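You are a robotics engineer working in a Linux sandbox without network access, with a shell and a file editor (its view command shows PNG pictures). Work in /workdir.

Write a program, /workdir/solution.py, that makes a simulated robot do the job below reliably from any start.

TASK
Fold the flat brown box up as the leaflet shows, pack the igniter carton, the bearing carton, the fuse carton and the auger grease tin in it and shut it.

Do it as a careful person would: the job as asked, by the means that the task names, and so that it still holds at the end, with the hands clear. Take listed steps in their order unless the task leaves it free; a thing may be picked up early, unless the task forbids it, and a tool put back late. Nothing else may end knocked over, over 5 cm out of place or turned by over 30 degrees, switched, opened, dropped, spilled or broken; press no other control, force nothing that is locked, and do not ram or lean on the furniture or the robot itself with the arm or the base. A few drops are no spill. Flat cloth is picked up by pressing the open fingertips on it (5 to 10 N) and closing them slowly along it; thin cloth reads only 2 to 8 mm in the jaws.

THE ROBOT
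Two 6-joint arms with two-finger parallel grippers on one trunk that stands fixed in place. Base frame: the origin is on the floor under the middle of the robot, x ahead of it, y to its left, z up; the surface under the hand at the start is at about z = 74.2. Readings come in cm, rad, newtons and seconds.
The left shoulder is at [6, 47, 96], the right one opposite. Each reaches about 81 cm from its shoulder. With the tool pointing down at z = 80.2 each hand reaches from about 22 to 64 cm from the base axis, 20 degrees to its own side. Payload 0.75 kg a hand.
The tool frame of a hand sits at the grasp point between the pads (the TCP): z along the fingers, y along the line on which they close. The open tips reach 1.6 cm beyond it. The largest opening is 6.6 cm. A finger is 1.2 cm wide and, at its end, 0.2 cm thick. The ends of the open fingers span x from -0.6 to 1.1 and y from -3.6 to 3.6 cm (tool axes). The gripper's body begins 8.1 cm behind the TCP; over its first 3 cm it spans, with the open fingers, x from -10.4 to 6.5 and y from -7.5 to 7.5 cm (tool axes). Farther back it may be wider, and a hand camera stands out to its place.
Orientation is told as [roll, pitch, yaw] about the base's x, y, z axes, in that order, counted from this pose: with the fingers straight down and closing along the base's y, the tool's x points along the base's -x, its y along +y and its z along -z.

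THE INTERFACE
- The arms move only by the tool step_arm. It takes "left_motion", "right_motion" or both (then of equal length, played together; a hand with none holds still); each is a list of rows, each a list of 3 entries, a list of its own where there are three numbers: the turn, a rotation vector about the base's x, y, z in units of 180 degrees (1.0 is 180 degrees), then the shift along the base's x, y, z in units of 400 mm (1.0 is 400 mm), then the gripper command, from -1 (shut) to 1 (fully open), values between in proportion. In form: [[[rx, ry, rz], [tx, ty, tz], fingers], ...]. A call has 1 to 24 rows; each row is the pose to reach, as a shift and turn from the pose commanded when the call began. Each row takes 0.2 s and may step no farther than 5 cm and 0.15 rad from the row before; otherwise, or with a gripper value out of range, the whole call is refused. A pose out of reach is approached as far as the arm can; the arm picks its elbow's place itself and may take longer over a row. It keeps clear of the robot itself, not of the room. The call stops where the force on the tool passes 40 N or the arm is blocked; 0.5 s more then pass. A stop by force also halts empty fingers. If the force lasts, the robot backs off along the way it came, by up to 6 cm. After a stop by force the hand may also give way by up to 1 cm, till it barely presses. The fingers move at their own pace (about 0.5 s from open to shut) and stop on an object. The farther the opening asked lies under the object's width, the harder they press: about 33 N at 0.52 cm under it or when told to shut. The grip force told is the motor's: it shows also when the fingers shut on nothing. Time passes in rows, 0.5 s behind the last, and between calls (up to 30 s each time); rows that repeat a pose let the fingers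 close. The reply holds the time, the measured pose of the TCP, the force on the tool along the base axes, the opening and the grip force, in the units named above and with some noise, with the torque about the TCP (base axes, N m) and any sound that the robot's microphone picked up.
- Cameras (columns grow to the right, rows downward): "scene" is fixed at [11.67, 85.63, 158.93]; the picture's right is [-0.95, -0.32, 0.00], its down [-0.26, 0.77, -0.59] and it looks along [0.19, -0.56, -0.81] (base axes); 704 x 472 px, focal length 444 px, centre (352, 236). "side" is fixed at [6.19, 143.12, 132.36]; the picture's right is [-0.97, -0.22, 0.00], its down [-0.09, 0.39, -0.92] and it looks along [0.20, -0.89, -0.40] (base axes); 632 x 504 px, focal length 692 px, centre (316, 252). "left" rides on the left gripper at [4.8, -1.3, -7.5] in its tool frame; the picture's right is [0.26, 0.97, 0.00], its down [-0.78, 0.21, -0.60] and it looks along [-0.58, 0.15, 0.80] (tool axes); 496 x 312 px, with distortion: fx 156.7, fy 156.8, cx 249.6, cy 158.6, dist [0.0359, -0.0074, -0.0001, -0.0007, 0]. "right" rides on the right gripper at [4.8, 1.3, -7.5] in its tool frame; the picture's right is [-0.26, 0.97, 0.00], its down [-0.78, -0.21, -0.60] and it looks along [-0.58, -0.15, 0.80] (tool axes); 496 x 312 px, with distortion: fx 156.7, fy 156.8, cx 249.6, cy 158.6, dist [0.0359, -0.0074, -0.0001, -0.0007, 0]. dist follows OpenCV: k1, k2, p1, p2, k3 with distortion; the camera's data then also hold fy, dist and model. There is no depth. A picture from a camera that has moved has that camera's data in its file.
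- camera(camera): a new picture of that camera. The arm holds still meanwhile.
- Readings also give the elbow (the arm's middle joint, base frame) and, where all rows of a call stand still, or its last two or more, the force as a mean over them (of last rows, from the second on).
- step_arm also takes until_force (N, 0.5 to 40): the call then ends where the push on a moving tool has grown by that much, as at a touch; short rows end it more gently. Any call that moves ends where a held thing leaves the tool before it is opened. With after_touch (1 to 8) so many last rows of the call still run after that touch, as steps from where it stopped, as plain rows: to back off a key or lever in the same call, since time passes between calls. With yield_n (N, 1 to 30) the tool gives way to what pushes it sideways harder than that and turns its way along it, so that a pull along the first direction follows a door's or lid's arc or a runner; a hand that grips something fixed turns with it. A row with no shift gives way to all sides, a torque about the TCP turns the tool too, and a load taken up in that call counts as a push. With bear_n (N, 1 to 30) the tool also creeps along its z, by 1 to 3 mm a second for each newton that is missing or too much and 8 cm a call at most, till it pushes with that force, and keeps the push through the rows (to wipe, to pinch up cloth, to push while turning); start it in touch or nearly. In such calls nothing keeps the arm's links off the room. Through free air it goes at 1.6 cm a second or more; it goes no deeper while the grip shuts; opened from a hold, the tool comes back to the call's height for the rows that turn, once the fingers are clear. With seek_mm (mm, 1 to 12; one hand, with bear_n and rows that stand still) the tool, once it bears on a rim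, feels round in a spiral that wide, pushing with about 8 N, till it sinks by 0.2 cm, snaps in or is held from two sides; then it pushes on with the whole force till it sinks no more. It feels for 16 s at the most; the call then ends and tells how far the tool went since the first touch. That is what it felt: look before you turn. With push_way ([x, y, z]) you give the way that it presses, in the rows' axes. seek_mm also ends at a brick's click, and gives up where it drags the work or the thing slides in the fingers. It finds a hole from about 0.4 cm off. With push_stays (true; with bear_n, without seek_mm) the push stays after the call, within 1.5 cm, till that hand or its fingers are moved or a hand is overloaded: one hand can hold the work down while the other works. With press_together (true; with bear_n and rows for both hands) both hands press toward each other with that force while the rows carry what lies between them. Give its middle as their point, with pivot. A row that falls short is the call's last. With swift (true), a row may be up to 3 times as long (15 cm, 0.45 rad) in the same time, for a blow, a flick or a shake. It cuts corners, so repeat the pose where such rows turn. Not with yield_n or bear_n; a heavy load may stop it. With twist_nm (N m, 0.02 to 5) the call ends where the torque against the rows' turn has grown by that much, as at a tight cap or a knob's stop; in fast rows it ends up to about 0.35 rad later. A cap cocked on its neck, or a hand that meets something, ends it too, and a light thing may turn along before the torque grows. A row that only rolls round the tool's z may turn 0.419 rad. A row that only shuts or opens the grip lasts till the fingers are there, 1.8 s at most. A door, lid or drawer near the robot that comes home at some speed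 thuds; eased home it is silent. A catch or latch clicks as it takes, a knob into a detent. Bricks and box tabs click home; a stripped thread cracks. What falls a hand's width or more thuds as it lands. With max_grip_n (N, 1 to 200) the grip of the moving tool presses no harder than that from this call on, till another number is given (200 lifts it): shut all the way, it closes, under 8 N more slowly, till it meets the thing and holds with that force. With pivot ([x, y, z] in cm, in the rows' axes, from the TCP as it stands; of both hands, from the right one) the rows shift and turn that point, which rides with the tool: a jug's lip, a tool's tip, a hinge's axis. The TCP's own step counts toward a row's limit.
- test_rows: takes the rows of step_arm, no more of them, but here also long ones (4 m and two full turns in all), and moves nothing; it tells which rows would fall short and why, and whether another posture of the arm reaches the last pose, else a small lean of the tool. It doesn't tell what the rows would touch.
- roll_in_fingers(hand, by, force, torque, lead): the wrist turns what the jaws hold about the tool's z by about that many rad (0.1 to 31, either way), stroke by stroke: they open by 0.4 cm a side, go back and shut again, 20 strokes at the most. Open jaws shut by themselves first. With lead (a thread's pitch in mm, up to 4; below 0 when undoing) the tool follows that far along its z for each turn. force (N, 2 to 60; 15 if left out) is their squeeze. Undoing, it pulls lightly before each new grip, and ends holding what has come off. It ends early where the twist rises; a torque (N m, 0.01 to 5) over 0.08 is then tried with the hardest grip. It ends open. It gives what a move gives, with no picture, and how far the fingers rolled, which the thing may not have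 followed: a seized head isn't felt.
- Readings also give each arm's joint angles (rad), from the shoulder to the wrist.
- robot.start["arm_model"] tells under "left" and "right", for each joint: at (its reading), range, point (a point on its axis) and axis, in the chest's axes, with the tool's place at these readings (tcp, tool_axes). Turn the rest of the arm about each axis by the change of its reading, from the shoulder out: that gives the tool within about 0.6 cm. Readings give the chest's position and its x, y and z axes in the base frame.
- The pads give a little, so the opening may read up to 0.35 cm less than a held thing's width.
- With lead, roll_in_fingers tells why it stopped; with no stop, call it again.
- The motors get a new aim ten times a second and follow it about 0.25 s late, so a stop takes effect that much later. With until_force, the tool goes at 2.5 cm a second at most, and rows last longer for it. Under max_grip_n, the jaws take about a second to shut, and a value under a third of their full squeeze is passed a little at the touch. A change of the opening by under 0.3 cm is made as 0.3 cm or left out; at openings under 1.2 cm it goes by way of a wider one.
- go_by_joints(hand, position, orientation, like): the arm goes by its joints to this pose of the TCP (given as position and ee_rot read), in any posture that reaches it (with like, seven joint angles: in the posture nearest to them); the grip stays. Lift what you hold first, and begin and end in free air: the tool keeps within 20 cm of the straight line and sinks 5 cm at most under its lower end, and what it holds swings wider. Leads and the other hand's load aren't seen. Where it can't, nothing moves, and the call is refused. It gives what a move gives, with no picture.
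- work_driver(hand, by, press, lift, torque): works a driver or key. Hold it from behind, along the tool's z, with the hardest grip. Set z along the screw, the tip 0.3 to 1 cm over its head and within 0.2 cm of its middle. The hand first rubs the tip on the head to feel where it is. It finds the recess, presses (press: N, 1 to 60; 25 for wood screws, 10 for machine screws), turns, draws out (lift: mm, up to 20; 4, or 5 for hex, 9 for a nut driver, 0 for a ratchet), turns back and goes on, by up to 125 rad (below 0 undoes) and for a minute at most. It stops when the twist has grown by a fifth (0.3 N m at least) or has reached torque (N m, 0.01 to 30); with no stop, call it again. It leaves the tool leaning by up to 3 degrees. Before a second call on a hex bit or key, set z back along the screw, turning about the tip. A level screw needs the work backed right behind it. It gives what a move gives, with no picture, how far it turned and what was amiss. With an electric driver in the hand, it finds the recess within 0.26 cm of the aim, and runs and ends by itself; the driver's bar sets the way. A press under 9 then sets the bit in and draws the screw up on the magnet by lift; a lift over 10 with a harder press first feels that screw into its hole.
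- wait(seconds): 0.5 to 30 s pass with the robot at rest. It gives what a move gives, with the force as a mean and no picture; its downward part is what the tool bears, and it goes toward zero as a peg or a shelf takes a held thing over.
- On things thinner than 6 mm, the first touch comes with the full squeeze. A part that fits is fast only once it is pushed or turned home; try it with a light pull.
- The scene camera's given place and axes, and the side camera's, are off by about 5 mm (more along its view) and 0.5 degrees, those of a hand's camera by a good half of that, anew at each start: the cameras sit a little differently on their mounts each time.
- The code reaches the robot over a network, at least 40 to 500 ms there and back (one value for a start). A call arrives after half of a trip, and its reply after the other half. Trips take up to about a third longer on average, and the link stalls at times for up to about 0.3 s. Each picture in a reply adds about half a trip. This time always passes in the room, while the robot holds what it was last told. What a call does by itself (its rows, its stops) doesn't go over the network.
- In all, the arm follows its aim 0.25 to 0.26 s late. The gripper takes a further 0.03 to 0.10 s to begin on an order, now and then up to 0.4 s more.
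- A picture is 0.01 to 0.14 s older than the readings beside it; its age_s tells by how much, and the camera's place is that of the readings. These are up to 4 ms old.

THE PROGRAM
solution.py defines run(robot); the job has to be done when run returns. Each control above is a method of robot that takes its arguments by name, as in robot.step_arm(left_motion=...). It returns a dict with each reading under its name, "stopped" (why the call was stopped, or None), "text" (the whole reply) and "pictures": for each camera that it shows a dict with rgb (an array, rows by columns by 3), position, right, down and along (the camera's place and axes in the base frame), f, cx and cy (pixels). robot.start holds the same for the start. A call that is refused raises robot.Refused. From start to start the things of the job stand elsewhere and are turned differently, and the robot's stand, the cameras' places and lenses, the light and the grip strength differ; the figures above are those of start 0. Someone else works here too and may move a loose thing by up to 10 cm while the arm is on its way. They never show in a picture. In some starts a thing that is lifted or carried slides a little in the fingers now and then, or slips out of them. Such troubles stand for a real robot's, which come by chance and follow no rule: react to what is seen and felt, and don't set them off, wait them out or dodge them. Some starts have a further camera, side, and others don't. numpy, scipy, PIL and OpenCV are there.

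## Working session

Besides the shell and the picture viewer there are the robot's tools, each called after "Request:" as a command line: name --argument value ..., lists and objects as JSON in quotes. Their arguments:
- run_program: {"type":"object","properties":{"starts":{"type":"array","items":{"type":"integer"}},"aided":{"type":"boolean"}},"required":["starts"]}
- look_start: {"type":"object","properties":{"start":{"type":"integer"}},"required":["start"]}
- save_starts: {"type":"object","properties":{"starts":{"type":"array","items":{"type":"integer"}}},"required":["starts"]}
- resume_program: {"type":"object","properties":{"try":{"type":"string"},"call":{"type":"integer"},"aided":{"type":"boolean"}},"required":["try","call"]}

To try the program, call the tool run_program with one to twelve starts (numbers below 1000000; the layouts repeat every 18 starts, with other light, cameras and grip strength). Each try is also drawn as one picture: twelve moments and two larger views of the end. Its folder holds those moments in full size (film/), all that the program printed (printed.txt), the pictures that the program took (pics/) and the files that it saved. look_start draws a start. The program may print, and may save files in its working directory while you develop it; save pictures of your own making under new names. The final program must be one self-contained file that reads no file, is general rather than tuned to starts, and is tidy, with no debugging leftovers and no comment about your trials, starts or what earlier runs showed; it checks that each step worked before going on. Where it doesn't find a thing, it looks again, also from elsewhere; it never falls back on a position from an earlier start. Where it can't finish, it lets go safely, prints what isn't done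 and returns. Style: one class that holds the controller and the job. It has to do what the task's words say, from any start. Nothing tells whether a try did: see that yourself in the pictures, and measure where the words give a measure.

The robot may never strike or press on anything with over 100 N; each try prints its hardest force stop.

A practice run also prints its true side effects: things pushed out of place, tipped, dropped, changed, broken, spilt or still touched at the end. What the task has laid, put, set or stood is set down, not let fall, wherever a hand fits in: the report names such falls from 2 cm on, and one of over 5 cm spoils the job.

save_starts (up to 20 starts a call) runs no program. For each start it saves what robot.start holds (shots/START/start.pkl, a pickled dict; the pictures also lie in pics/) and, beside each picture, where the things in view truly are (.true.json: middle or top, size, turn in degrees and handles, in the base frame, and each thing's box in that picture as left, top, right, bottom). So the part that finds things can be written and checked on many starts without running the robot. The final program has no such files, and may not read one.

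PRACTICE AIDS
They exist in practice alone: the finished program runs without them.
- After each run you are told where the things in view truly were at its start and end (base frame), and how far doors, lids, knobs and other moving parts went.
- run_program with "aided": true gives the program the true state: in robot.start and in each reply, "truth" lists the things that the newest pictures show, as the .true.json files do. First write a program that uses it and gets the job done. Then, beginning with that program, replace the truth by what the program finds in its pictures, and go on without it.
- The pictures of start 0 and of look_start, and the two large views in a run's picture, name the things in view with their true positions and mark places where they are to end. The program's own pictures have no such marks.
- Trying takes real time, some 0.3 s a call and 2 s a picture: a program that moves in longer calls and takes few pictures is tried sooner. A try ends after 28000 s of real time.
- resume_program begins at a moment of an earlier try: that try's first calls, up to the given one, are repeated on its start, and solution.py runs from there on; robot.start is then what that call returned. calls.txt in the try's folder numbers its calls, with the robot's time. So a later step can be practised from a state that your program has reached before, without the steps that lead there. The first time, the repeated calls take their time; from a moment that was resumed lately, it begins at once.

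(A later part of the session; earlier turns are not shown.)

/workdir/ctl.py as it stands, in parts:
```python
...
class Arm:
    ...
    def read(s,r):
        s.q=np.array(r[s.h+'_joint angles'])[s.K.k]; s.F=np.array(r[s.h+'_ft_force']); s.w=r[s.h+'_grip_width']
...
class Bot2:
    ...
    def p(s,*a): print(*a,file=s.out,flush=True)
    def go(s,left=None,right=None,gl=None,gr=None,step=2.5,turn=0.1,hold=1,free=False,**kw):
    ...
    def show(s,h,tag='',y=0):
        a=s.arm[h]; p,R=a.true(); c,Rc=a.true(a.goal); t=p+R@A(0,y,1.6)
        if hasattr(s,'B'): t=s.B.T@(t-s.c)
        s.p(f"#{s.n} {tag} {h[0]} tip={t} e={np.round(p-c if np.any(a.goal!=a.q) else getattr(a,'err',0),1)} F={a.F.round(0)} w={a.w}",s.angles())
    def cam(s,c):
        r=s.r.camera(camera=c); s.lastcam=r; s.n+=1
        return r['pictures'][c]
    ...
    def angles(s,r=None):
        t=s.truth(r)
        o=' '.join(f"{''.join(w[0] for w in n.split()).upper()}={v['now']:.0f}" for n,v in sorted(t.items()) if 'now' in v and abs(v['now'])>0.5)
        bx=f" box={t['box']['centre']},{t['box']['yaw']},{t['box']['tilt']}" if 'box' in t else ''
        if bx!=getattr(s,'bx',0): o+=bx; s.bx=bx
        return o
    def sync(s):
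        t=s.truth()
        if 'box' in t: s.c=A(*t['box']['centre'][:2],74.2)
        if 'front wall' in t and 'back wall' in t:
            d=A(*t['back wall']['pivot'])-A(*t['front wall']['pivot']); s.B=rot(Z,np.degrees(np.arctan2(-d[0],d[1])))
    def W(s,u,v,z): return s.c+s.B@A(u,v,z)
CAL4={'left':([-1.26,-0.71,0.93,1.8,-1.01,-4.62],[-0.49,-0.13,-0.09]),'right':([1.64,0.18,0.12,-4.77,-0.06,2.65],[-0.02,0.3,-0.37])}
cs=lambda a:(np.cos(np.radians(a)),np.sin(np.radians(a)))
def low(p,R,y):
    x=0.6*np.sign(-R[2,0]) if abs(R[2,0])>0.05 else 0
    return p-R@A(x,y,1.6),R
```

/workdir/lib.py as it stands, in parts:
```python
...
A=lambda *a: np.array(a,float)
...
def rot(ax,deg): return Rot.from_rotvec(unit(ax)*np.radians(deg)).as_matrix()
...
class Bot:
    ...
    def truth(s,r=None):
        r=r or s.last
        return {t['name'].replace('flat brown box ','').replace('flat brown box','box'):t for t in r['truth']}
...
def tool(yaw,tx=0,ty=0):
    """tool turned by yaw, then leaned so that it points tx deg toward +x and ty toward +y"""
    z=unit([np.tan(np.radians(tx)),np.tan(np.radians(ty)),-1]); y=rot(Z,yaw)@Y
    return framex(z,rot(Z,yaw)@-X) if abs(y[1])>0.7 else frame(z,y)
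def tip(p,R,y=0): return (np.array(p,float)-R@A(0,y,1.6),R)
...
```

View /workdir/pics/a.png

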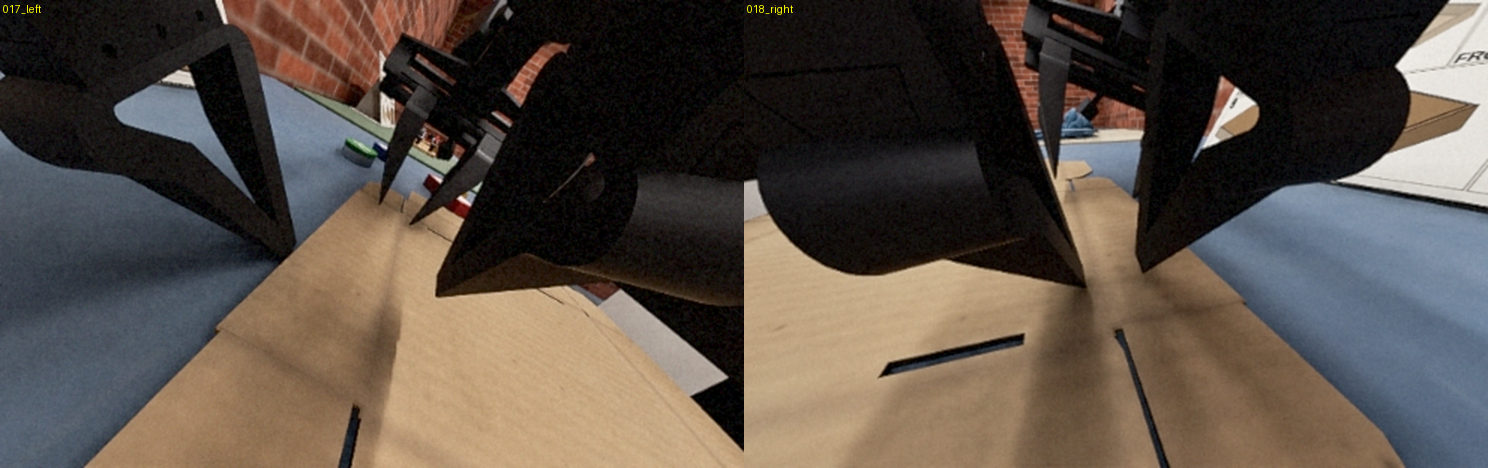

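```bash
cd /workdir && cat > solution.py <<'EOF'
import sys; sys.path.insert(0,'/workdir')
from ctl import *
def run(robot):
    b=Bot2(robot,CAL4); b.c=A(36.32,9.42,74.2); b.B=B=rot(Z,3.45); W=b.W; L=b.arm['left']; Rt=b.arm['right']
    v=5
    def pose(t,w,z=.3,u=9.0): return tip(W(u,v,z),b.B@rot(Y,-t)@tool(-90),-w/2)
    for N,t0,t in((9,-2.5,3),(12,-2.5,3),(9,-3.3,3),(9,-2.5,7)):
        b.p(N,t0,t); w=6.6
        for z in (4,2,0.8): b.go(left=pose(t0,w,z),gl=1,free=True,max_grip_n=200)
        L.at=A(0,-w/2,1.6); L.push=A(0,0,-20)
        b.go(left=pose(t0,w)); b.go(left=pose(t0,6.05),gl=-1,max_grip_n=N,hold=5); b.show('left','grip',-L.w/2)
        b.go(left=pose(t,L.w),turn=0.05); b.show('left',t,-L.w/2)
        for k in range(5):
            b.last=robot.wait(seconds=1); L.read(b.last); b.p('   ',b.last['clock'],L.w,b.angles(),b.truth()['right side']['now'])
            if L.w<4.5: break
        L.push=A(0,0,0); b.go(left=pose(t,w,1.2),gl=0.8,hold=0); b.go(left=pose(0,w,4)); b.sync()
    hold=lambda z: low(W(0,12,z),b.B@tool(90,0,45),0)
    b.go(left=pose(0,6.6,12)); 
    def edge(a,r,rad,z=0):
        R=b.B@rot(X,a-r)@tool(180); return tip(W(0,14.09+rad*cs(a)[0],rad*cs(a)[1]+z),R,-3.3)
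    b.go(left=edge(0,15,22.3,10),right=hold(6),gr=-1,gl=1,max_grip_n=200,free=True); b.go(left=edge(0,15,22.3,3),right=hold(1.5),free=True)
    Rt.at=A(0,0,1.6); Rt.push=A(0,0,-20); b.go(right=hold(.3)); b.show('right','hold'); b.sync()
    for r,P,N in((10,3,8),(15,3,12),(30,3,12)):
        b.p(r,P,N)
        for z in (3,0.6): b.go(left=edge(0,r,22.3,z),free=True)
        L.at=A(0,-3.3,1.6); L.push=A(0,0,-P); b.go(left=edge(0,r,22.3)); b.show('left','table',-3.3)
        L.push=b.B@A(0,-N,-P/2); b.go(left=edge(0,r,21.3),step=0.4); b.show('left','edge',-3.3)
        for a in (3,6,12,20,28,36):
            L.push=b.B@(-N*A(0,*cs(a))+1.5*A(0,-cs(a)[1],cs(a)[0])); b.go(left=edge(a,r,21.3),step=1); b.show('left',a,-3.3)
            if b.truth().get('lid',{}).get('now',0)<a/3: break
        L.push=A(0,0,0); b.go(left=edge(a,r,24)); b.show('left','off',-3.3); b.sync()
        if b.truth().get('lid',{}).get('now',0)>3: break
        b.go(left=edge(0,r,23,5))
    b.last=robot.wait(seconds=10); b.show('left','wait'); b.cam('side')
EOF
```

```text
(no output)
```

Request:
run_program --starts '[4]' --aided true

```text
start 4: the program ran to its end; ended at 136 s after 79 calls; force stops 0; side effects: none; picture: runs/016_start4/film.png
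truly, at the start (base frame, cm): flat brown box middle [36.3, 9.4, 74.3], turned 3.0 degrees; igniter carton middle [39.6, -16.9, 75.3], turned -72.0 degrees; flat brown box inside top [36.3, 9.5, 74.5], turned 3.0 degrees; bearing carton middle [51.0, -24.7, 75.2], turned 140.0 degrees; fuse carton middle [36.7, -28.7, 75.2], turned -78.0 degrees; auger grease tin middle [53.1, -12.3, 75.3], turned -42.0 degrees; flat brown box front wall middle [37.0, -2.2, 74.3], turned to -0.0 degrees (shut 90.0, open 0.0); flat brown box left side middle [23.7, 8.6, 74.3], turned to 0.0 degrees (shut 90.0, open 0.0); flat brown box wall top middle [37.2, -5.0, 74.3], turned to -0.0 degrees (shut 90.0, open 0.0); flat brown box left front ear middle [24.5, -3.1, 74.3], turned to -0.0 degrees (shut 90.0, open 0.0); flat brown box back wall middle [35.7, 21.0, 74.3], turned to -0.0 degrees (shut 90.0, open 0.0); flat brown box right side middle [48.9, 10.1, 74.3], turned to 0.0 degrees (shut 90.0, open 0.0); flat brown box inner wall middle [37.4, -7.8, 74.3], turned to 0.0 degrees (shut 90.0, open 0.0); flat brown box right front ear middle [49.6, -1.6, 74.3], turned to -0.0 degrees (shut 90.0, open 0.0); flat brown box left back ear middle [23.1, 20.2, 74.3], turned to 0.0 degrees (shut 90.0, open 0.0); flat brown box right back ear middle [48.2, 21.7, 74.3], turned to 0.0 degrees (shut 90.0, open 0.0)
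truly, at the end (base frame, cm): flat brown box middle [34.5, 9.6, 74.4], turned 5.0 degrees; igniter carton middle [39.6, -16.9, 75.3], turned -72.0 degrees; flat brown box inside top [34.5, 9.8, 74.5], turned 5.0 degrees; bearing carton middle [51.0, -24.7, 75.2], turned 140.0 degrees; fuse carton middle [36.7, -28.7, 75.2], turned -78.0 degrees; auger grease tin middle [53.1, -12.3, 75.3], turned -42.0 degrees; flat brown box front wall middle [35.5, -2.0, 74.4], turned to 0.0 degrees (shut 90.0, open 0.0); flat brown box wall top middle [35.7, -4.7, 74.4], turned to -0.0 degrees (shut 90.0, open 0.0); flat brown box inner wall middle [36.0, -7.5, 74.4], turned to -0.0 degrees (shut 90.0, open 0.0); flat brown box left side middle [21.9, 8.6, 74.3], turned to 0.0 degrees (shut 90.0, open 0.0); flat brown box left front ear middle [22.9, -3.1, 74.4], turned to 0.0 degrees (shut 90.0, open 0.0); flat brown box right side middle [47.1, 10.7, 74.4], turned to -0.3 degrees (shut 90.0, open 0.0); flat brown box right front ear middle [48.1, -1.0, 74.4], turned to -0.0 degrees (shut 90.0, open 0.0); flat brown box back wall middle [33.5, 21.2, 74.4], turned to -0.0 degrees (shut 90.0, open 0.0); flat brown box lid flap middle [31.7, 42.9, 74.4], turned to 0.0 degrees (shut 90.0, open 0.0); flat brown box left back ear middle [21.0, 20.1, 74.3], turned to 0.0 degrees (shut 90.0, open 0.0)
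truly, parts that move: flat brown box front wall turns from 90 (shut) to 0 (open) degrees: -0 at the start, -0 to -0 on the way, 0 at the end; flat brown box left side turns from 90 (shut) to 0 (open) degrees: 0 at the start, 0 to 0 on the way, 0 at the end; flat brown box wall top turns from 90 (shut) to 0 (open) degrees: -0 at the start, -0 to -0 on the way, -0 at the end; flat brown box left front ear turns from 90 (shut) to 0 (open) degrees: -0 at the start, -0 to -0 on the way, 0 at the end; flat brown box back wall turns from 90 (shut) to 0 (open) degrees: -0 at the start, -0 to -0 on the way, -0 at the end; flat brown box right side turns from 90 (shut) to 0 (open) degrees: 0 at the start, -0.3 to 11.9 on the way, -0.3 at the end; flat brown box inner wall turns from 90 (shut) to 0 (open) degrees: 0 at the start, 0 to 0 on the way, -0 at the end; flat brown box right front ear turns from 90 (shut) to 0 (open) degrees: -0 at the start, -0 to -0 on the way, -0 at the end
```

```bash
cd /workdir && cat $(ls -d runs/* | tail -1)/log.txt
```

```text
9 -2.5 3
#5 grip l tip=[9.23 5.05 0.31] e=[0.1 0.1 0. ] F=[ 6. -3. 12.] w=5.87  box=[36.4, 9.4, 74.3],3.0,0
#6 3 l tip=[9.23 5.06 0.42] e=[0.2 0.1 0.1] F=[ 8. -4. 11.] w=5.82 RS=7
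    13.6 5.82 RS=7 box=[36.4, 9.4, 74.3],4.0,0 6.7
    15.4 5.82 RS=7 6.7
    17.3 5.82 RS=7 6.7
    19.1 5.82 RS=7 6.7
    21.0 5.82 RS=7 6.7
12 -2.5 3
#13 grip l tip=[9.24 5.12 0.39] e=[-0.   0.1  0.1] F=[ 5. -2.  8.] w=5.57  box=[35.9, 9.4, 74.3],4.0,0
#14 3 l tip=[9.18 5.15 0.35] e=[0.1 0.2 0.1] F=[ 9. -6.  9.] w=5.47 RS=7 box=[35.8, 9.4, 74.3],4.0,0
    34.4 5.47 RS=7 6.9
    36.3 5.47 RS=7 6.9
    38.1 5.47 RS=7 6.9
    40.0 5.47 RS=7 box=[35.7, 9.4, 74.3],4.0,0 6.8
    41.8 5.47 RS=7 6.8
9 -3.3 3
#21 grip l tip=[9.7  5.08 0.39] e=[0.3 0.1 0.1] F=[ 4. -4. 10.] w=5.29  box=[35.5, 9.5, 74.3],4.0,0
#22 3 l tip=[9.39 5.32 0.42] e=[0.3 0.4 0.1] F=[10. -5. 10.] w=5.1 RS=6 box=[35.1, 9.6, 74.3],4.0,0
    54.9 5.1 RS=6 box=[35.0, 9.6, 74.3],5.0,0 6.4
    56.7 5.1 RS=6 6.3
    58.5 5.1 RS=6 box=[35.0, 9.6, 74.3],4.0,0 6.3
    60.4 5.1 RS=6 box=[34.9, 9.6, 74.3],4.0,0 6.3
    62.2 5.1 RS=6 6.3
9 -2.5 7
#29 grip l tip=[9.11 5.22 0.31] e=[-0.   0.2  0. ] F=[ 8. -5. 10.] w=5.87  box=[34.8, 9.6, 74.3],5.0,0
#30 7 l tip=[9.11 5.14 0.42] e=[0.1 0.1 0.1] F=[ 7. -5. 11.] w=5.82 RS=12 box=[34.7, 9.6, 74.3],5.0,0
    76.0 5.82 RS=12 11.9
    77.9 5.82 RS=12 11.9
    79.7 5.82 RS=12 11.9
    81.6 5.82 RS=12 11.9
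    83.4 5.82 RS=12 11.9
   !! joints left [  -2.   -4.  136.   18.   49. -187.]
   !! joints right [ 60.  78.  11.  33.  54. -45.]
   >> ['left hand out of reach, approached as far as the arm can: row 16 (row 16: joint 6 at its end (1 is at the shoulder); short by 2.0 cm and 0.105 rad)']
   !! joints left [  -2.    9.  140.   26.   34. -197.]
   !! joints right [ 60.  84.   8.  34.  51. -47.]
   >> ['left hand out of reach, approached as far as the arm can: row 1 (row 1: joint 6 at its end (1 is at the shoulder); short by 1.0 cm and 0.017 rad)']
   !! joints right [ 60.  85.   9.  35.  50. -48.]
#36 hold r tip=[-1.71 -4.43  4.93] e=[ -0.4 -16.2   4.5] F=[-0. -1.  1.] w=0.0  box=[34.5, 9.6, 74.4],5.0,0
10 3 8
   !! joints left [   2.    9.  140.   18.   32. -186.]
   !! joints left [   2.   14.  140.   21.   27. -190.]
   >> ['left hand out of reach, approached as far as the arm can: row 4 (row 4: joint 6 at its end (1 is at the shoulder); short by 2.1 cm and 0.035 rad)']
   !! joints left [   2.   16.  140.   22.   26. -191.]
#39 table l tip=[ 2.06 35.58  6.09] e=[ 2.4 -0.6  6.1] F=[ 1. -1.  3.] w=6.59 
   !! joints left [   5.   16.  140.   22.   26. -189.]
#40 edge l tip=[ 2.13 34.13  6.03] e=[ 2.3 -1.   6.1] F=[-3.  2.  1.] w=6.59 
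   !! joints left [   7.   14.  139.   14.   28. -178.]
#41 3 l tip=[ 2.22 34.16  7.17] e=[ 2.4 -1.   6.1] F=[-2.  1. -3.] w=6.59 
   !! joints left [   1.   13.  140.   14.   28. -184.]
#42 off l tip=[ 2.21 37.5   7.22] e=[ 2.3 -0.4  6. ] F=[ 4. -0. -2.] w=6.59 
   !! joints left [   1.    5.  139.   15.   37. -185.]
15 3 12
   !! joints left [  -2.    9.  140.   26.   34. -197.]
   >> ['left hand out of reach, approached as far as the arm can: row 1 (row 1: joint 6 at its end (1 is at the shoulder); short by 1.8 cm and 0.07 rad)']
   !! joints left [  -2.   14.  140.   31.   30. -203.]
   >> ['left hand out of reach, approached as far as the arm can: row 1 (row 1: joint 6 at its end (1 is at the shoulder); short by 1.1 cm and 0.0 rad)']
   !! joints left [  -2.   16.  140.   32.   28. -204.]
#46 table l tip=[ 2.41 35.98  9.29] e=[ 2.7 -0.3  9.2] F=[ 1. -0.  3.] w=6.59 
   !! joints left [   0.   16.  140.   33.   28. -203.]
#47 edge l tip=[ 2.27 34.04  9.09] e=[ 2.4 -1.2  9. ] F=[-4.  1.  0.] w=6.59 
   !! joints left [   3.   13.  140.   25.   29. -192.]
#48 3 l tip=[ 2.67 33.85 10.12] e=[ 2.8 -1.4  8.9] F=[ 0. -1. -3.] w=6.59 
   !! joints left [  -3.   13.  140.   24.   30. -197.]
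#49 off l tip=[ 2.71 37.44 10.3 ] e=[ 2.8 -0.5  8.9] F=[ 4. -1. -1.] w=6.59 
   !! joints left [  -3.    5.  139.   23.   39. -195.]
30 3 12
   !! joints left [ -14.   13.  139.   44.   45. -224.]
   >> ['left hand out of reach, approached as far as the arm can: row 1 (row 1: joint 6 at its end (1 is at the shoulder); short by 1.0 cm and 0.07 rad)']
   !! joints left [ -14.   18.  139.   48.   41. -230.]
   !! joints left [ -14.   19.  139.   49.   40. -231.]
   >> ['left hand out of reach, approached as far as the arm can: row 4 (row 4: joint 6 at its end (1 is at the shoulder); short by 0.7 cm and 0.035 rad)']
#53 table l tip=[ 1.67 36.66 11.34] e=[ 1.9 -0.3 10.6] F=[ 0. -1.  3.] w=6.59 
   !! joints left [ -12.   19.  140.   51.   39. -231.]
#54 edge l tip=[ 0.8  34.23 11.12] e=[ 1.1 -1.8 10.4] F=[-2.  1. -0.] w=6.59 
   !! joints left [  -9.   16.  140.   46.   38. -223.]
#55 3 l tip=[ 0.15 33.79 12.23] e=[ 0.5 -2.3 10.3] F=[-0.  0. -3.] w=6.59 
   !! joints left [ -15.   16.  139.   42.   41. -225.]
#56 off l tip=[ 0.9  38.82 12.62] e=[ 1.   0.  10.5] F=[ 4. -1. -2.] w=6.59 
   !! joints left [ -16.    9.  139.   40.   49. -220.]
#57 wait l tip=[ 0.   35.02 17.93] e=[-0.3  0.2 11.4] F=[ 1. -0. -2.] w=6.59 
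```

```bash
cd /workdir && cat > solution.py <<'EOF'
import sys; sys.path.insert(0,'/workdir')
from ctl import *
def run(robot):
    b=Bot2(robot,CAL4); b.c=A(36.32,9.42,74.2); b.B=B=rot(Z,3.45); W=b.W; L=b.arm['left']; Rt=b.arm['right']
    def two(z): return dict(left=low(W(0,7,z),b.B@tool(90,0,-10),0),right=low(W(0,-7,z),b.B@tool(90,0,25),0))
    b.go(left=(A(36,22,92),tool(45)),right=two(12)['right'])
    b.go(**two(5),gl=-1,gr=-1,free=True); b.go(**two(1),free=True)
    L.at=Rt.at=A(0,0,1.6); L.push=Rt.push=A(0,0,-8); b.go(**two(.3))
    b.c=A(31,6.5,74.2); b.B=np.eye(3); b.go(**two(.3),step=1); L.push=Rt.push=A(0,0,0); b.go(**two(5)); b.sync(); b.show('left','drag')
    def pa(t,w,z=.3,u=9.0): return low(W(u,6,z),b.B@rot(Y,-t)@tool(90),w/2)
    def pb(t,w,z=.3,u=9.0): return low(W(u,-5,z),b.B@rot(Y,-t)@tool(90,0,25),w/2)
    RS=lambda: b.truth()['right side']['now']
    for tr in range(3):
        for z in (6,2,0.8): b.go(left=pa(-2.5,6.6,z),right=pb(-2,6.6,z+1.2),gl=1,gr=1,free=True)
        b.show('left','hover',3.3); b.show('right','hover',3.3)
        L.at=Rt.at=A(0,3.3,1.6); L.push=A(0,0,-20)
        b.go(left=pa(-2.5,6.6)); b.go(left=pa(-2.5,6.05),gl=-1,max_grip_n=9,hold=5); b.show('left','grip',L.w/2)
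        b.go(left=pa(5,L.w),turn=0.05); b.show('left','lift',L.w/2)
        if RS()>4:
            Rt.push=A(0,0,-20); b.go(right=pb(-1.5,6.6)); b.show('right','press',3.3)
            b.go(right=pb(-1.5,5.9),gr=-1,max_grip_n=14,hold=5); b.show('right','grip',Rt.w/2); w=Rt.w
            b.go(left=pa(5,6.6),gl=1,hold=2); b.show('right','A open',Rt.w/2)
            if RS()>4: break
        L.push=Rt.push=A(0,0,0); b.go(left=pa(0,6.6,3),right=pb(0,6.6,3)); b.sync()
    else: return
    b.go(left=pa(-2,6.6))
    for t in (5,10,15,20,25,30,35):
        b.go(right=pb(t,w),turn=0.05); b.show('right',t,Rt.w/2)
    b.cam('left'); b.cam('side')
    b.go(right=pb(t,6.6),gr=1,hold=2); b.show('right','open',3.3)
    b.go(right=pb(-2,6.6)); b.show('right','back',3.3)
    b.last=robot.wait(seconds=10); b.show('right','wait',3.3)
    if RS()<12: return
    # second stroke with left, right holds
    b.go(left=pa(-2,5.2),gl=-1,max_grip_n=14,hold=6); b.show('left','grip2',L.w/2); w=L.w
    for t in (10,20):
        b.go(left=pa(t,L.w),turn=0.05); b.show('left',t,L.w/2)
    L.push=Rt.push=A(0,0,0)
    b.go(right=[pb(0,6.6,8),pb(0,6.6,14,0)],left=pa(t,L.w,0.6))
    def wall(a,r=1.0): return tip(W(10.15+r*cs(a)[0],3,.15+r*cs(a)[1]),b.B@rot(Y,90-a)@tool(90))
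    b.go(left=wall(90),max_grip_n=30,hold=4); b.show('left','face'); b.sync()
    for a in (90,100,110,120,130,140):
        b.go(left=wall(a)); b.show('left',a); b.go(gl=0.6,hold=3); b.show('left','rel')
        b.go(left=wall(RS())); b.last=robot.wait(seconds=10); b.show('left','wait'); b.sync(); b.go(left=wall(RS()),gl=-1,hold=5)
    b.go(gl=0.5,hold=2); b.cam('side')
EOF
```

```text
(no output)
```

Request:
run_program --starts '[4]' --aided true

```text
start 4: the program ran to its end; ended at 178 s after 65 calls; force stops 0; side effects: none; picture: runs/017_start4/film.png
truly, at the start (base frame, cm): flat brown box middle [36.3, 9.4, 74.3], turned 3.0 degrees; igniter carton middle [39.6, -16.9, 75.3], turned -72.0 degrees; flat brown box inside top [36.3, 9.5, 74.5], turned 3.0 degrees; bearing carton middle [51.0, -24.7, 75.2], turned 140.0 degrees; fuse carton middle [36.7, -28.7, 75.2], turned -78.0 degrees; auger grease tin middle [53.1, -12.3, 75.3], turned -42.0 degrees; flat brown box front wall middle [37.0, -2.2, 74.3], turned to -0.0 degrees (shut 90.0, open 0.0); flat brown box left side middle [23.7, 8.6, 74.3], turned to 0.0 degrees (shut 90.0, open 0.0); flat brown box wall top middle [37.2, -5.0, 74.3], turned to -0.0 degrees (shut 90.0, open 0.0); flat brown box left front ear middle [24.5, -3.1, 74.3], turned to -0.0 degrees (shut 90.0, open 0.0); flat brown box back wall middle [35.7, 21.0, 74.3], turned to -0.0 degrees (shut 90.0, open 0.0); flat brown box right side middle [48.9, 10.1, 74.3], turned to 0.0 degrees (shut 90.0, open 0.0); flat brown box inner wall middle [37.4, -7.8, 74.3], turned to 0.0 degrees (shut 90.0, open 0.0); flat brown box right front ear middle [49.6, -1.6, 74.3], turned to -0.0 degrees (shut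 90.0, open 0.0); flat brown box left back ear middle [23.1, 20.2, 74.3], turned to 0.0 degrees (shut 90.0, open 0.0); flat brown box right back ear middle [48.2, 21.7, 74.3], turned to 0.0 degrees (shut 90.0, open 0.0)
truly, at the end (base frame, cm): flat brown box middle [26.9, -3.5, 74.4], turned -1.0 degrees; igniter carton middle [38.5, -25.5, 75.3], turned -7.0 degrees; flat brown box inside top [26.9, -3.3, 74.5], turned -1.0 degrees; bearing carton middle [51.0, -24.7, 75.2], turned 140.0 degrees; fuse carton middle [36.3, -30.4, 75.2], turned -83.0 degrees; auger grease tin middle [53.1, -12.3, 75.3], turned -42.0 degrees; flat brown box right back ear middle [39.3, 8.0, 75.5], turned to 0.0 degrees (shut 90.0, open 0.0); flat brown box right side middle [39.2, -3.6, 75.5], turned to 27.9 degrees (shut 90.0, open 0.0); flat brown box back wall middle [27.0, 8.2, 74.4], turned to -0.0 degrees (shut 90.0, open 0.0); flat brown box right lid wing middle [38.7, 19.5, 74.4], turned to 0.4 degrees (shut 90.0, open 0.0); flat brown box right front ear middle [39.0, -15.3, 75.5], turned to -0.0 degrees (shut 90.0, open 0.0); flat brown box lid middle [27.1, 19.3, 74.3], turned to 0.0 degrees (shut 90.0, open 0.0); flat brown box front wall middle [26.7, -15.1, 74.4], turned to 0.0 degrees (shut 90.0, open 0.0); flat brown box wall top middle [26.7, -17.9, 74.4], turned to 0.0 degrees (shut 90.0, open 0.0); flat brown box inner wall middle [26.7, -20.6, 74.4], turned to 0.0 degrees (shut 90.0, open 0.0); flat brown box left back ear middle [14.4, 8.3, 74.4], turned to -0.0 degrees (shut 90.0, open 0.0)
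truly, parts that move: flat brown box front wall turns from 90 (shut) to 0 (open) degrees: -0 at the start, -0 to 0.2 on the way, 0 at the end; flat brown box left side turns from 90 (shut) to 0 (open) degrees: 0 at the start, 0 to 0 on the way, 0 at the end; flat brown box wall top turns from 90 (shut) to 0 (open) degrees: -0 at the start, -0 to 0.1 on the way, 0 at the end; flat brown box left front ear turns from 90 (shut) to 0 (open) degrees: -0 at the start, -0 to -0 on the way, 0 at the end; flat brown box back wall turns from 90 (shut) to 0 (open) degrees: -0 at the start, -0 to 0.1 on the way, -0 at the end; flat brown box right side turns from 90 (shut) to 0 (open) degrees: 0 at the start, 0 to 73.7 on the way, 27.9 at the end; flat brown box inner wall turns from 90 (shut) to 0 (open) degrees: 0 at the start, 0 to 0.1 on the way, 0 at the end; flat brown box right front ear turns from 90 (shut) to 0 (open) degrees: -0 at the start, -0 to -0 on the way, -0 at the end
```

```bash
cd /workdir && cat $(ls -d runs/* | tail -1)/log.txt
```

```text
#6 drag l tip=[-1.73  5.44  4.92] e=[-0.  -0.2 -0.2] F=[-1.  1. -3.] w=0.0  box=[32.9, 7.3, 74.4],2.0,0
#9 hover l tip=[8.88 6.08 0.57] e=[-0.1  0.1 -0.3] F=[-3.  3.  1.] w=6.59 
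#9 hover r tip=[ 9.09 -4.56  2.24] e=[ 0.1 -0.1 -0. ] F=[-7. -6.  1.] w=6.59 
#11 grip l tip=[9.26 6.17 0.39] e=[0.1 0.2 0.1] F=[ 4. -2. 13.] w=5.73  box=[32.9, 7.3, 74.3],2.0,0
#12 lift l tip=[9.26 6.18 0.41] e=[0.2 0.2 0.1] F=[ 9. -5. 10.] w=5.68 RS=9
#13 press r tip=[ 8.72 -4.76  0.15] e=[-0.3 -0.3 -0.4] F=[ 1. -3. 26.] w=6.59 RS=9 box=[32.9, 7.3, 74.3],3.0,0
#14 grip r tip=[ 9.04 -4.93  0.23] e=[-0.2 -0.4 -0.3] F=[2. 3. 7.] w=5.39 RS=9 box=[32.4, 7.1, 74.4],3.0,0
#15 A open r tip=[ 9.49 -4.98  0.15] e=[-0.2 -0.5 -0.3] F=[ 6.  4. 11.] w=4.58 RS=7 box=[32.1, 7.0, 74.3],3.0,0
#17 5 r tip=[ 9.37 -4.87  0.27] e=[ 0.  -0.4 -0.3] F=[8. 7. 8.] w=4.58 RS=13
#18 10 r tip=[ 9.43 -4.86  0.44] e=[ 0.1 -0.4 -0.2] F=[7. 7. 9.] w=4.58 RS=18
#19 15 r tip=[ 9.33 -4.89  0.39] e=[-0.  -0.4 -0.3] F=[ 6.  5. 10.] w=4.51 RS=23
#20 20 r tip=[ 9.3  -4.89  0.46] e=[-0.  -0.4 -0.2] F=[ 9. 10.  9.] w=4.51 RS=28
#21 25 r tip=[ 9.2  -4.84  0.46] e=[-0.1 -0.4 -0.2] F=[ 7.  7. 11.] w=4.51 RS=33
#22 30 r tip=[ 9.06 -4.79  0.43] e=[-0.2 -0.3 -0.3] F=[5. 8. 9.] w=4.51 RS=38
#23 35 r tip=[ 8.95 -4.78  0.39] e=[-0.2 -0.3 -0.4] F=[ 2.  5. 10.] w=4.52 RS=43
#26 open r tip=[ 8.59 -4.99  0.37] e=[-0.2 -0.5 -0.1] F=[-5. -5. 10.] w=6.59 RS=18
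#27 back r tip=[ 9.1  -5.05  0.27] e=[ 0.1 -0.5 -0.3] F=[-11. -13.  22.] w=6.59 RS=18
#27 wait r tip=[ 9.1  -5.05  0.27] e=[ 0.1 -0.5 -0.3] F=[-11. -13.  22.] w=6.59 RS=18
#28 grip2 l tip=[9.32 6.19 0.36] e=[-0.1  0.2  0.1] F=[ 4. -1. 11.] w=4.38 RS=19
#29 10 l tip=[9.34 6.18 0.39] e=[0.3 0.2 0.1] F=[ 9. -5.  9.] w=4.31 RS=31
#30 20 l tip=[9.18 6.08 0.5 ] e=[0.2 0.1 0.2] F=[10. -5.  9.] w=4.28 RS=41
#32 face l tip=[11.27  3.04  3.12] e=[1.1 0.1 2. ] F=[-2. 10. 18.] w=0.83 RS=65 box=[32.3, 4.5, 74.3],1.0,0
   >> ['left hand out of reach, approached as far as the arm can: row 2 (row 2: the arm would meet the other arm; short by 0.6 cm and 0.0 rad)']
#33 90 l tip=[11.28  3.48  3.28] e=[1.1 0.5 2.1] F=[-4. 10. 18.] w=0.69 RS=69 box=[32.0, 2.0, 74.3],0.0,0
#34 rel l tip=[10.3   3.16  1.5 ] e=[0.1 0.2 0.3] F=[ 1. -2. -0.] w=5.29 RS=34 box=[31.0, 1.9, 74.4],1.0,0
   !! joints left [ 36.  91.   2.  30. 132. 137.]
   >> ['left hand out of reach, approached as far as the arm can: row 6 (row 6: joint 2 at its end (1 is at the shoulder); short by 0.6 cm and 0.07 rad)']
#35 wait l tip=[9.69 4.46 1.42] e=[ 3.9 -4.9  0.9] F=[ 7. -7.  6.] w=5.31 RS=34 box=[30.9, 1.9, 74.4],1.0,0
   !! joints left [ 39.  91.   2.  31. 131. 140.]
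   !! joints left [ 54. 108. -50. -11. 116. 144.]
   >> ['left hand out of reach, approached as far as the arm can: row 4 (row 4: the arm would meet the other arm; short by 0.3 cm and 0.035 rad)']
#37 100 l tip=[10.63  3.11  1.9 ] e=[1.2 0.2 0.8] F=[-0.  1. 18.] w=0.27 RS=74 box=[31.0, -2.3, 74.4],2.0,0
#38 rel l tip=[10.63  3.31  0.96] e=[ 1.2  0.4 -0.2] F=[-1. -0.  0.] w=5.26 RS=37 box=[30.1, -2.3, 74.4],2.0,0
   !! joints left [ 39.  91.   0.  31. 130. 141.]
   >> ['left hand out of reach, approached as far as the arm can: row 3 (row 3: joint 2 at its end (1 is at the shoulder); short by 0.4 cm and 0.07 rad)']
#39 wait l tip=[10.63  2.83  2.41] e=[ 4.4 -6.6  2. ] F=[-10.   7.  -1.] w=5.26 RS=37
   !! joints left [ 42.  91.   0.  32. 128. 144.]
   !! joints left [ 61. 108. -46. -20. 109. 149.]
   >> ['left hand out of reach, approached as far as the arm can: row 1 (row 1: the arm would meet the other arm; short by 1.0 cm and 0.07 rad)']
#41 110 l tip=[12.24  5.57  3.28] e=[3.4 2.8 2.2] F=[4. 9. 9.] w=0.42 RS=57 box=[29.7, -3.0, 74.4],1.0,0
#42 rel l tip=[10.87  4.12  3.07] e=[2.  1.3 2. ] F=[ 5. -4.  1.] w=5.33 RS=37 box=[29.2, -3.4, 74.4],0.0,0
   !! joints left [ 42.  88.   6.  31. 126. 142.]
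   >> ['left hand out of reach, approached as far as the arm can: row 1 (row 1: joint 2 at its end (1 is at the shoulder); short by 1.9 cm and 0.087 rad)']
#43 wait l tip=[10.7   4.13  3.31] e=[ 5.1 -6.6  2.8] F=[-5.  5. -1.] w=5.33 RS=37 box=[29.0, -3.4, 74.4],0.0,0
   !! joints left [ 44.  88.   6.  31. 126. 141.]
   >> ['left hand out of reach, approached as far as the arm can: row 1 (row 1: the arm would meet the other arm; short by 0.4 cm and 0.017 rad)']
   !! joints left [ 66. 112. -50. -29. 104. 149.]
   >> ['left hand out of reach, approached as far as the arm can: row 1 (row 1: the arm would meet the other arm; short by 0.6 cm and 0.105 rad)']
#45 120 l tip=[11.54  5.61  3.1 ] e=[3.2 2.7 2.2] F=[ 6. -5.  2.] w=0.28 RS=38 box=[26.6, -3.4, 74.3],0.0,0
#46 rel l tip=[11.6   5.68  3.41] e=[3.3 2.8 2.5] F=[-6.  8. -2.] w=5.29 RS=37 box=[26.6, -3.4, 74.4],0.0,0
   !! joints left [ 44.  93.  -5.  32. 130. 145.]
   >> ['left hand out of reach, approached as far as the arm can: row 1 (row 1: joint 2 at its end (1 is at the shoulder); short by 1.8 cm and 0.087 rad)']
#47 wait l tip=[11.38  5.69  2.99] e=[ 6.2 -6.1  2.6] F=[ 5. -5. -1.] w=5.29 RS=37
   !! joints left [ 45.  93.  -5.  34. 128. 147.]
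   >> ['left hand out of reach, approached as far as the arm can: row 1 (row 1: the arm would meet the other arm; short by 0.6 cm and 0.0 rad)']
   !! joints left [ 72. 118. -57. -40. 102. 151.]
   >> ['left hand out of reach, approached as far as the arm can: row 1 (row 1: the arm would meet the other arm; short by 0.6 cm and 0.105 rad)']
#49 130 l tip=[13.72  5.64  3.05] e=[5.8 2.7 2.4] F=[ 1. -2. -0.] w=0.29 RS=38 box=[26.4, -3.5, 74.4],0.0,0
#50 rel l tip=[13.8   5.58  3.4 ] e=[5.8 2.7 2.8] F=[ 2. -1. -1.] w=5.26 RS=37
   !! joints left [ 45.  94.  -5.  34. 128. 148.]
   >> ['left hand out of reach, approached as far as the arm can: row 1 (row 1: joint 2 at its end (1 is at the shoulder); short by 1.8 cm and 0.087 rad)']
#51 wait l tip=[13.77  5.56  3.41] e=[ 7.4 -4.8  3.1] F=[-1.  1. -1.] w=5.26 RS=37
   !! joints left [ 45.  94.  -5.  35. 128. 148.]
   !! joints left [ 75. 122. -59. -49.  97. 154.]
   >> ['left hand out of reach, approached as far as the arm can: row 1 (row 1: the arm would meet the other arm; short by 0.6 cm and 0.105 rad)']
#53 140 l tip=[13.91  5.58  2.99] e=[6.3 2.7 2.7] F=[ 4. -5.  0.] w=0.0 RS=35
#54 rel l tip=[13.86  5.61  3.13] e=[6.2 2.7 2.8] F=[ 3. -1. -0.] w=5.31 RS=28 box=[26.9, -3.5, 74.4],-1.0,0
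   !! joints left [ 44.  92.   3.  37. 132. 144.]
   >> ['left hand out of reach, approached as far as the arm can: row 1 (row 1: joint 2 at its end (1 is at the shoulder); short by 1.8 cm and 0.087 rad)']
#55 wait l tip=[13.74  5.47  3.52] e=[ 8.1 -6.7  3.2] F=[-6.  7. -5.] w=5.31 RS=28
   !! joints left [ 44.  92.   3.  36. 133. 142.]
```

```bash
cd /workdir && cat > exp.py <<'EOF'
from ctl import *
def begin(robot):
    b=Bot2(robot,CAL4); b.c=A(36.32,9.42,74.2); b.B=B=rot(Z,3.45); W=b.W; L=b.arm['left']; Rt=b.arm['right']
    def two(z): return dict(left=low(W(0,7,z),b.B@tool(90,0,-10),0),right=low(W(0,-7,z),b.B@tool(90,0,25),0))
    b.go(left=(A(36,22,92),tool(45)),right=two(12)['right'])
    b.go(**two(5),gl=-1,gr=-1,free=True); b.go(**two(1),free=True)
    L.at=Rt.at=A(0,0,1.6); L.push=Rt.push=A(0,0,-8); b.go(**two(.3))
    b.c=A(31,6.5,74.2); b.B=np.eye(3); b.go(**two(.3),step=1); L.push=Rt.push=A(0,0,0); b.go(**two(5)); b.sync(); b.show('left','drag')
    return b
EOF
cat > solution.py <<'EOF'
import sys; sys.path.insert(0,'/workdir')
from exp import *
def run(robot):
    b=begin(robot); W=b.W; L=b.arm['left']; Rt=b.arm['right']
    def pa(t,w,z=.3,u=9.0,v=6): return low(W(u,v,z),b.B@rot(Y,-t)@tool(90),w/2)
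    def pb(t,w,z=.3,u=9.0): return low(W(u,-5,z),b.B@rot(Y,-t)@tool(90,0,25),w/2)
    RS=lambda: b.truth()['right side']['now']
    for tr in range(3):
        for z in (6,2,0.8): b.go(left=pa(-2.5,6.6,z),right=pb(-2,6.6,z+1.2),gl=1,gr=1,free=True)
        L.at=Rt.at=A(0,3.3,1.6); L.push=A(0,0,-20)
        b.go(left=pa(-2.5,6.6)); b.go(left=pa(-2.5,6.05),gl=-1,max_grip_n=9,hold=5)
        b.go(left=pa(5,L.w),turn=0.05); b.show('left','lift',L.w/2)
        if RS()>4:
            Rt.push=A(0,0,-20); b.go(right=pb(-1.5,6.6))
            b.go(right=pb(-1.5,5.9),gr=-1,max_grip_n=14,hold=5); w=Rt.w
            b.go(left=pa(5,6.6),gl=1,hold=2); b.show('right','A open',Rt.w/2)
            if RS()>4: break
        L.push=Rt.push=A(0,0,0); b.go(left=pa(0,6.6,3),right=pb(0,6.6,3)); b.sync()
    else: return
    b.go(left=pa(-2,6.6))
    b.go(right=pb(35,w),turn=0.05); b.show('right',35,Rt.w/2)
    b.last=robot.wait(seconds=30);b.last=robot.wait(seconds=30); b.show('right','held 60',Rt.w/2)
    b.go(right=pb(35,6.6),gr=1,hold=2); b.show('right','open',3.3)
    b.go(right=pb(-2,6.6)); Rt.push=L.push=A(0,0,0)
    b.go(right=[pb(0,6.6,8),low(W(0,-16,12),b.B@tool(90,0,25),0)],left=pa(0,6.6,3)); b.sync()
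    for N,top in((14,45),(14,45),(14,45),(14,45)):
        a=RS(); t0=-8; w0=min(6.6,1.15+4.93*cs(a)[0]+1.2)
        b.go(left=pa(t0,w0,1.5),gl=w0/3.3-1,free=True); L.at=A(0,w0/2,1.6); L.push=A(0,0,-20); b.go(left=pa(t0,w0))
        b.go(left=pa(t0,w0-.6),gl=-1,max_grip_n=N,hold=5); b.show('left','grip',L.w/2)
        for t in (10,28,top):
            b.go(left=pa(t,L.w),turn=0.06); b.show('left',t,L.w/2)
        w0=min(6.6,L.w+2.5)
        b.go(left=pa(t,w0),gl=w0/3.3-1,hold=2); b.go(left=pa(0,w0)); L.push=A(0,0,0); b.go(left=pa(0,w0,1.5)); b.show('left','rel',L.w/2); b.sync()
    b.go(left=pa(0,6.6,8),gl=1)
    hold=lambda z: low(W(-3,0,z),b.B@tool(90,10,30),0)
    def pad(a,r=4.2):
        return low(W(10.15+r*cs(a)[0]+.15*cs(a)[1],1,.15+r*cs(a)[1]-.15*cs(a)[0]),b.B@rot(Y,10)@tool(-90,0,-25),3.3)
    b.go(left=(A(44,16,92),tool(0)))
    b.go(left=pad(60,9),right=hold(3),gr=-1,max_grip_n=200,free=True); b.go(left=pad(RS()-12,6.5),right=hold(1),free=True)
    Rt.at=A(0,0,1.6); Rt.push=A(0,0,-20); b.go(right=hold(.3),left=pad(RS()-12))
    for a in (120,135,150,165,180):
        b.go(left=[pad(x) for x in np.arange(RS(),a+.1,5)],step=0.6); b.show('left',a,3.3)
        b.go(left=[pad(x) for x in np.arange(a,a*.6-22,-10)],step=1); b.show('left','rel',3.3); b.sync()
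    b.cam('side')
EOF
```

```text
(no output)
```

Request:
run_program --starts '[4]' --aided true

```text
start 4: the program crashed; ended at 181 s after 61 calls; force stops 1, the hardest at 58 N; side effects: spares box right front ear is still touched; picture: runs/018_start4/film.png
truly, at the start (base frame, cm): flat brown box middle [36.3, 9.4, 74.3], turned 3.0 degrees; igniter carton middle [39.6, -16.9, 75.3], turned -72.0 degrees; flat brown box inside top [36.3, 9.5, 74.5], turned 3.0 degrees; bearing carton middle [51.0, -24.7, 75.2], turned 140.0 degrees; fuse carton middle [36.7, -28.7, 75.2], turned -78.0 degrees; auger grease tin middle [53.1, -12.3, 75.3], turned -42.0 degrees; flat brown box front wall middle [37.0, -2.2, 74.3], turned to -0.0 degrees (shut 90.0, open 0.0); flat brown box left side middle [23.7, 8.6, 74.3], turned to 0.0 degrees (shut 90.0, open 0.0); flat brown box wall top middle [37.2, -5.0, 74.3], turned to -0.0 degrees (shut 90.0, open 0.0); flat brown box left front ear middle [24.5, -3.1, 74.3], turned to -0.0 degrees (shut 90.0, open 0.0); flat brown box back wall middle [35.7, 21.0, 74.3], turned to -0.0 degrees (shut 90.0, open 0.0); flat brown box right side middle [48.9, 10.1, 74.3], turned to 0.0 degrees (shut 90.0, open 0.0); flat brown box inner wall middle [37.4, -7.8, 74.3], turned to 0.0 degrees (shut 90.0, open 0.0); flat brown box right front ear middle [49.6, -1.6, 74.3], turned to -0.0 degrees (shut 90.0, open 0.0); flat brown box left back ear middle [23.1, 20.2, 74.3], turned to 0.0 degrees (shut 90.0, open 0.0); flat brown box right back ear middle [48.2, 21.7, 74.3], turned to 0.0 degrees (shut 90.0, open 0.0)
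truly, at the end (base frame, cm): flat brown box middle [8.8, 27.3, 10.8], turned -161.0 degrees; igniter carton middle [38.3, -17.9, 75.3], turned -55.0 degrees; bearing carton middle [51.0, -24.7, 75.2], turned 140.0 degrees; fuse carton middle [36.7, -28.7, 75.2], turned -78.0 degrees; auger grease tin middle [53.1, -12.3, 75.3], turned -42.0 degrees; box leaflet middle [76.3, 11.2, 87.5], turned -80.0 degrees
truly, parts that move: flat brown box front wall turns from 90 (shut) to 0 (open) degrees: -0 at the start, -0 to 0.9 on the way, -0 at the end; flat brown box left side turns from 90 (shut) to 0 (open) degrees: 0 at the start, 0 to 95.9 on the way, 46.3 at the end; flat brown box wall top turns from 90 (shut) to 0 (open) degrees: -0 at the start, -0 to 0.1 on the way, 0 at the end; flat brown box left front ear turns from 90 (shut) to 0 (open) degrees: -0 at the start, -0 to 1.3 on the way, 1 at the end; flat brown box back wall turns from 90 (shut) to 0 (open) degrees: -0 at the start, -1.3 to 2.3 on the way, 0 at the end; flat brown box right side turns from 90 (shut) to 0 (open) degrees: 0 at the start, 0 to 122.8 on the way, 57.6 at the end; flat brown box inner wall turns from 90 (shut) to 0 (open) degrees: 0 at the start, 0 to 0.1 on the way, 0 at the end; flat brown box right front ear turns from 90 (shut) to 0 (open) degrees: -0 at the start, -0.4 to -0 on the way, -0.3 at the end
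Traceback (most recent call last):
  File "solution.py", line 39, in run
    b.go(left=pad(60,9),right=hold(3),gr=-1,max_grip_n=200,free=True); b.go(left=pad(RS()-12,6.5),right=hold(1),free=True)
                                                                                     ~~^^
  File "solution.py", line 7, in <lambda>
    RS=lambda: b.truth()['right side']['now']
               ~~~~~~~~~^^^^^^^^^^^^^^
KeyError: 'right side'
```

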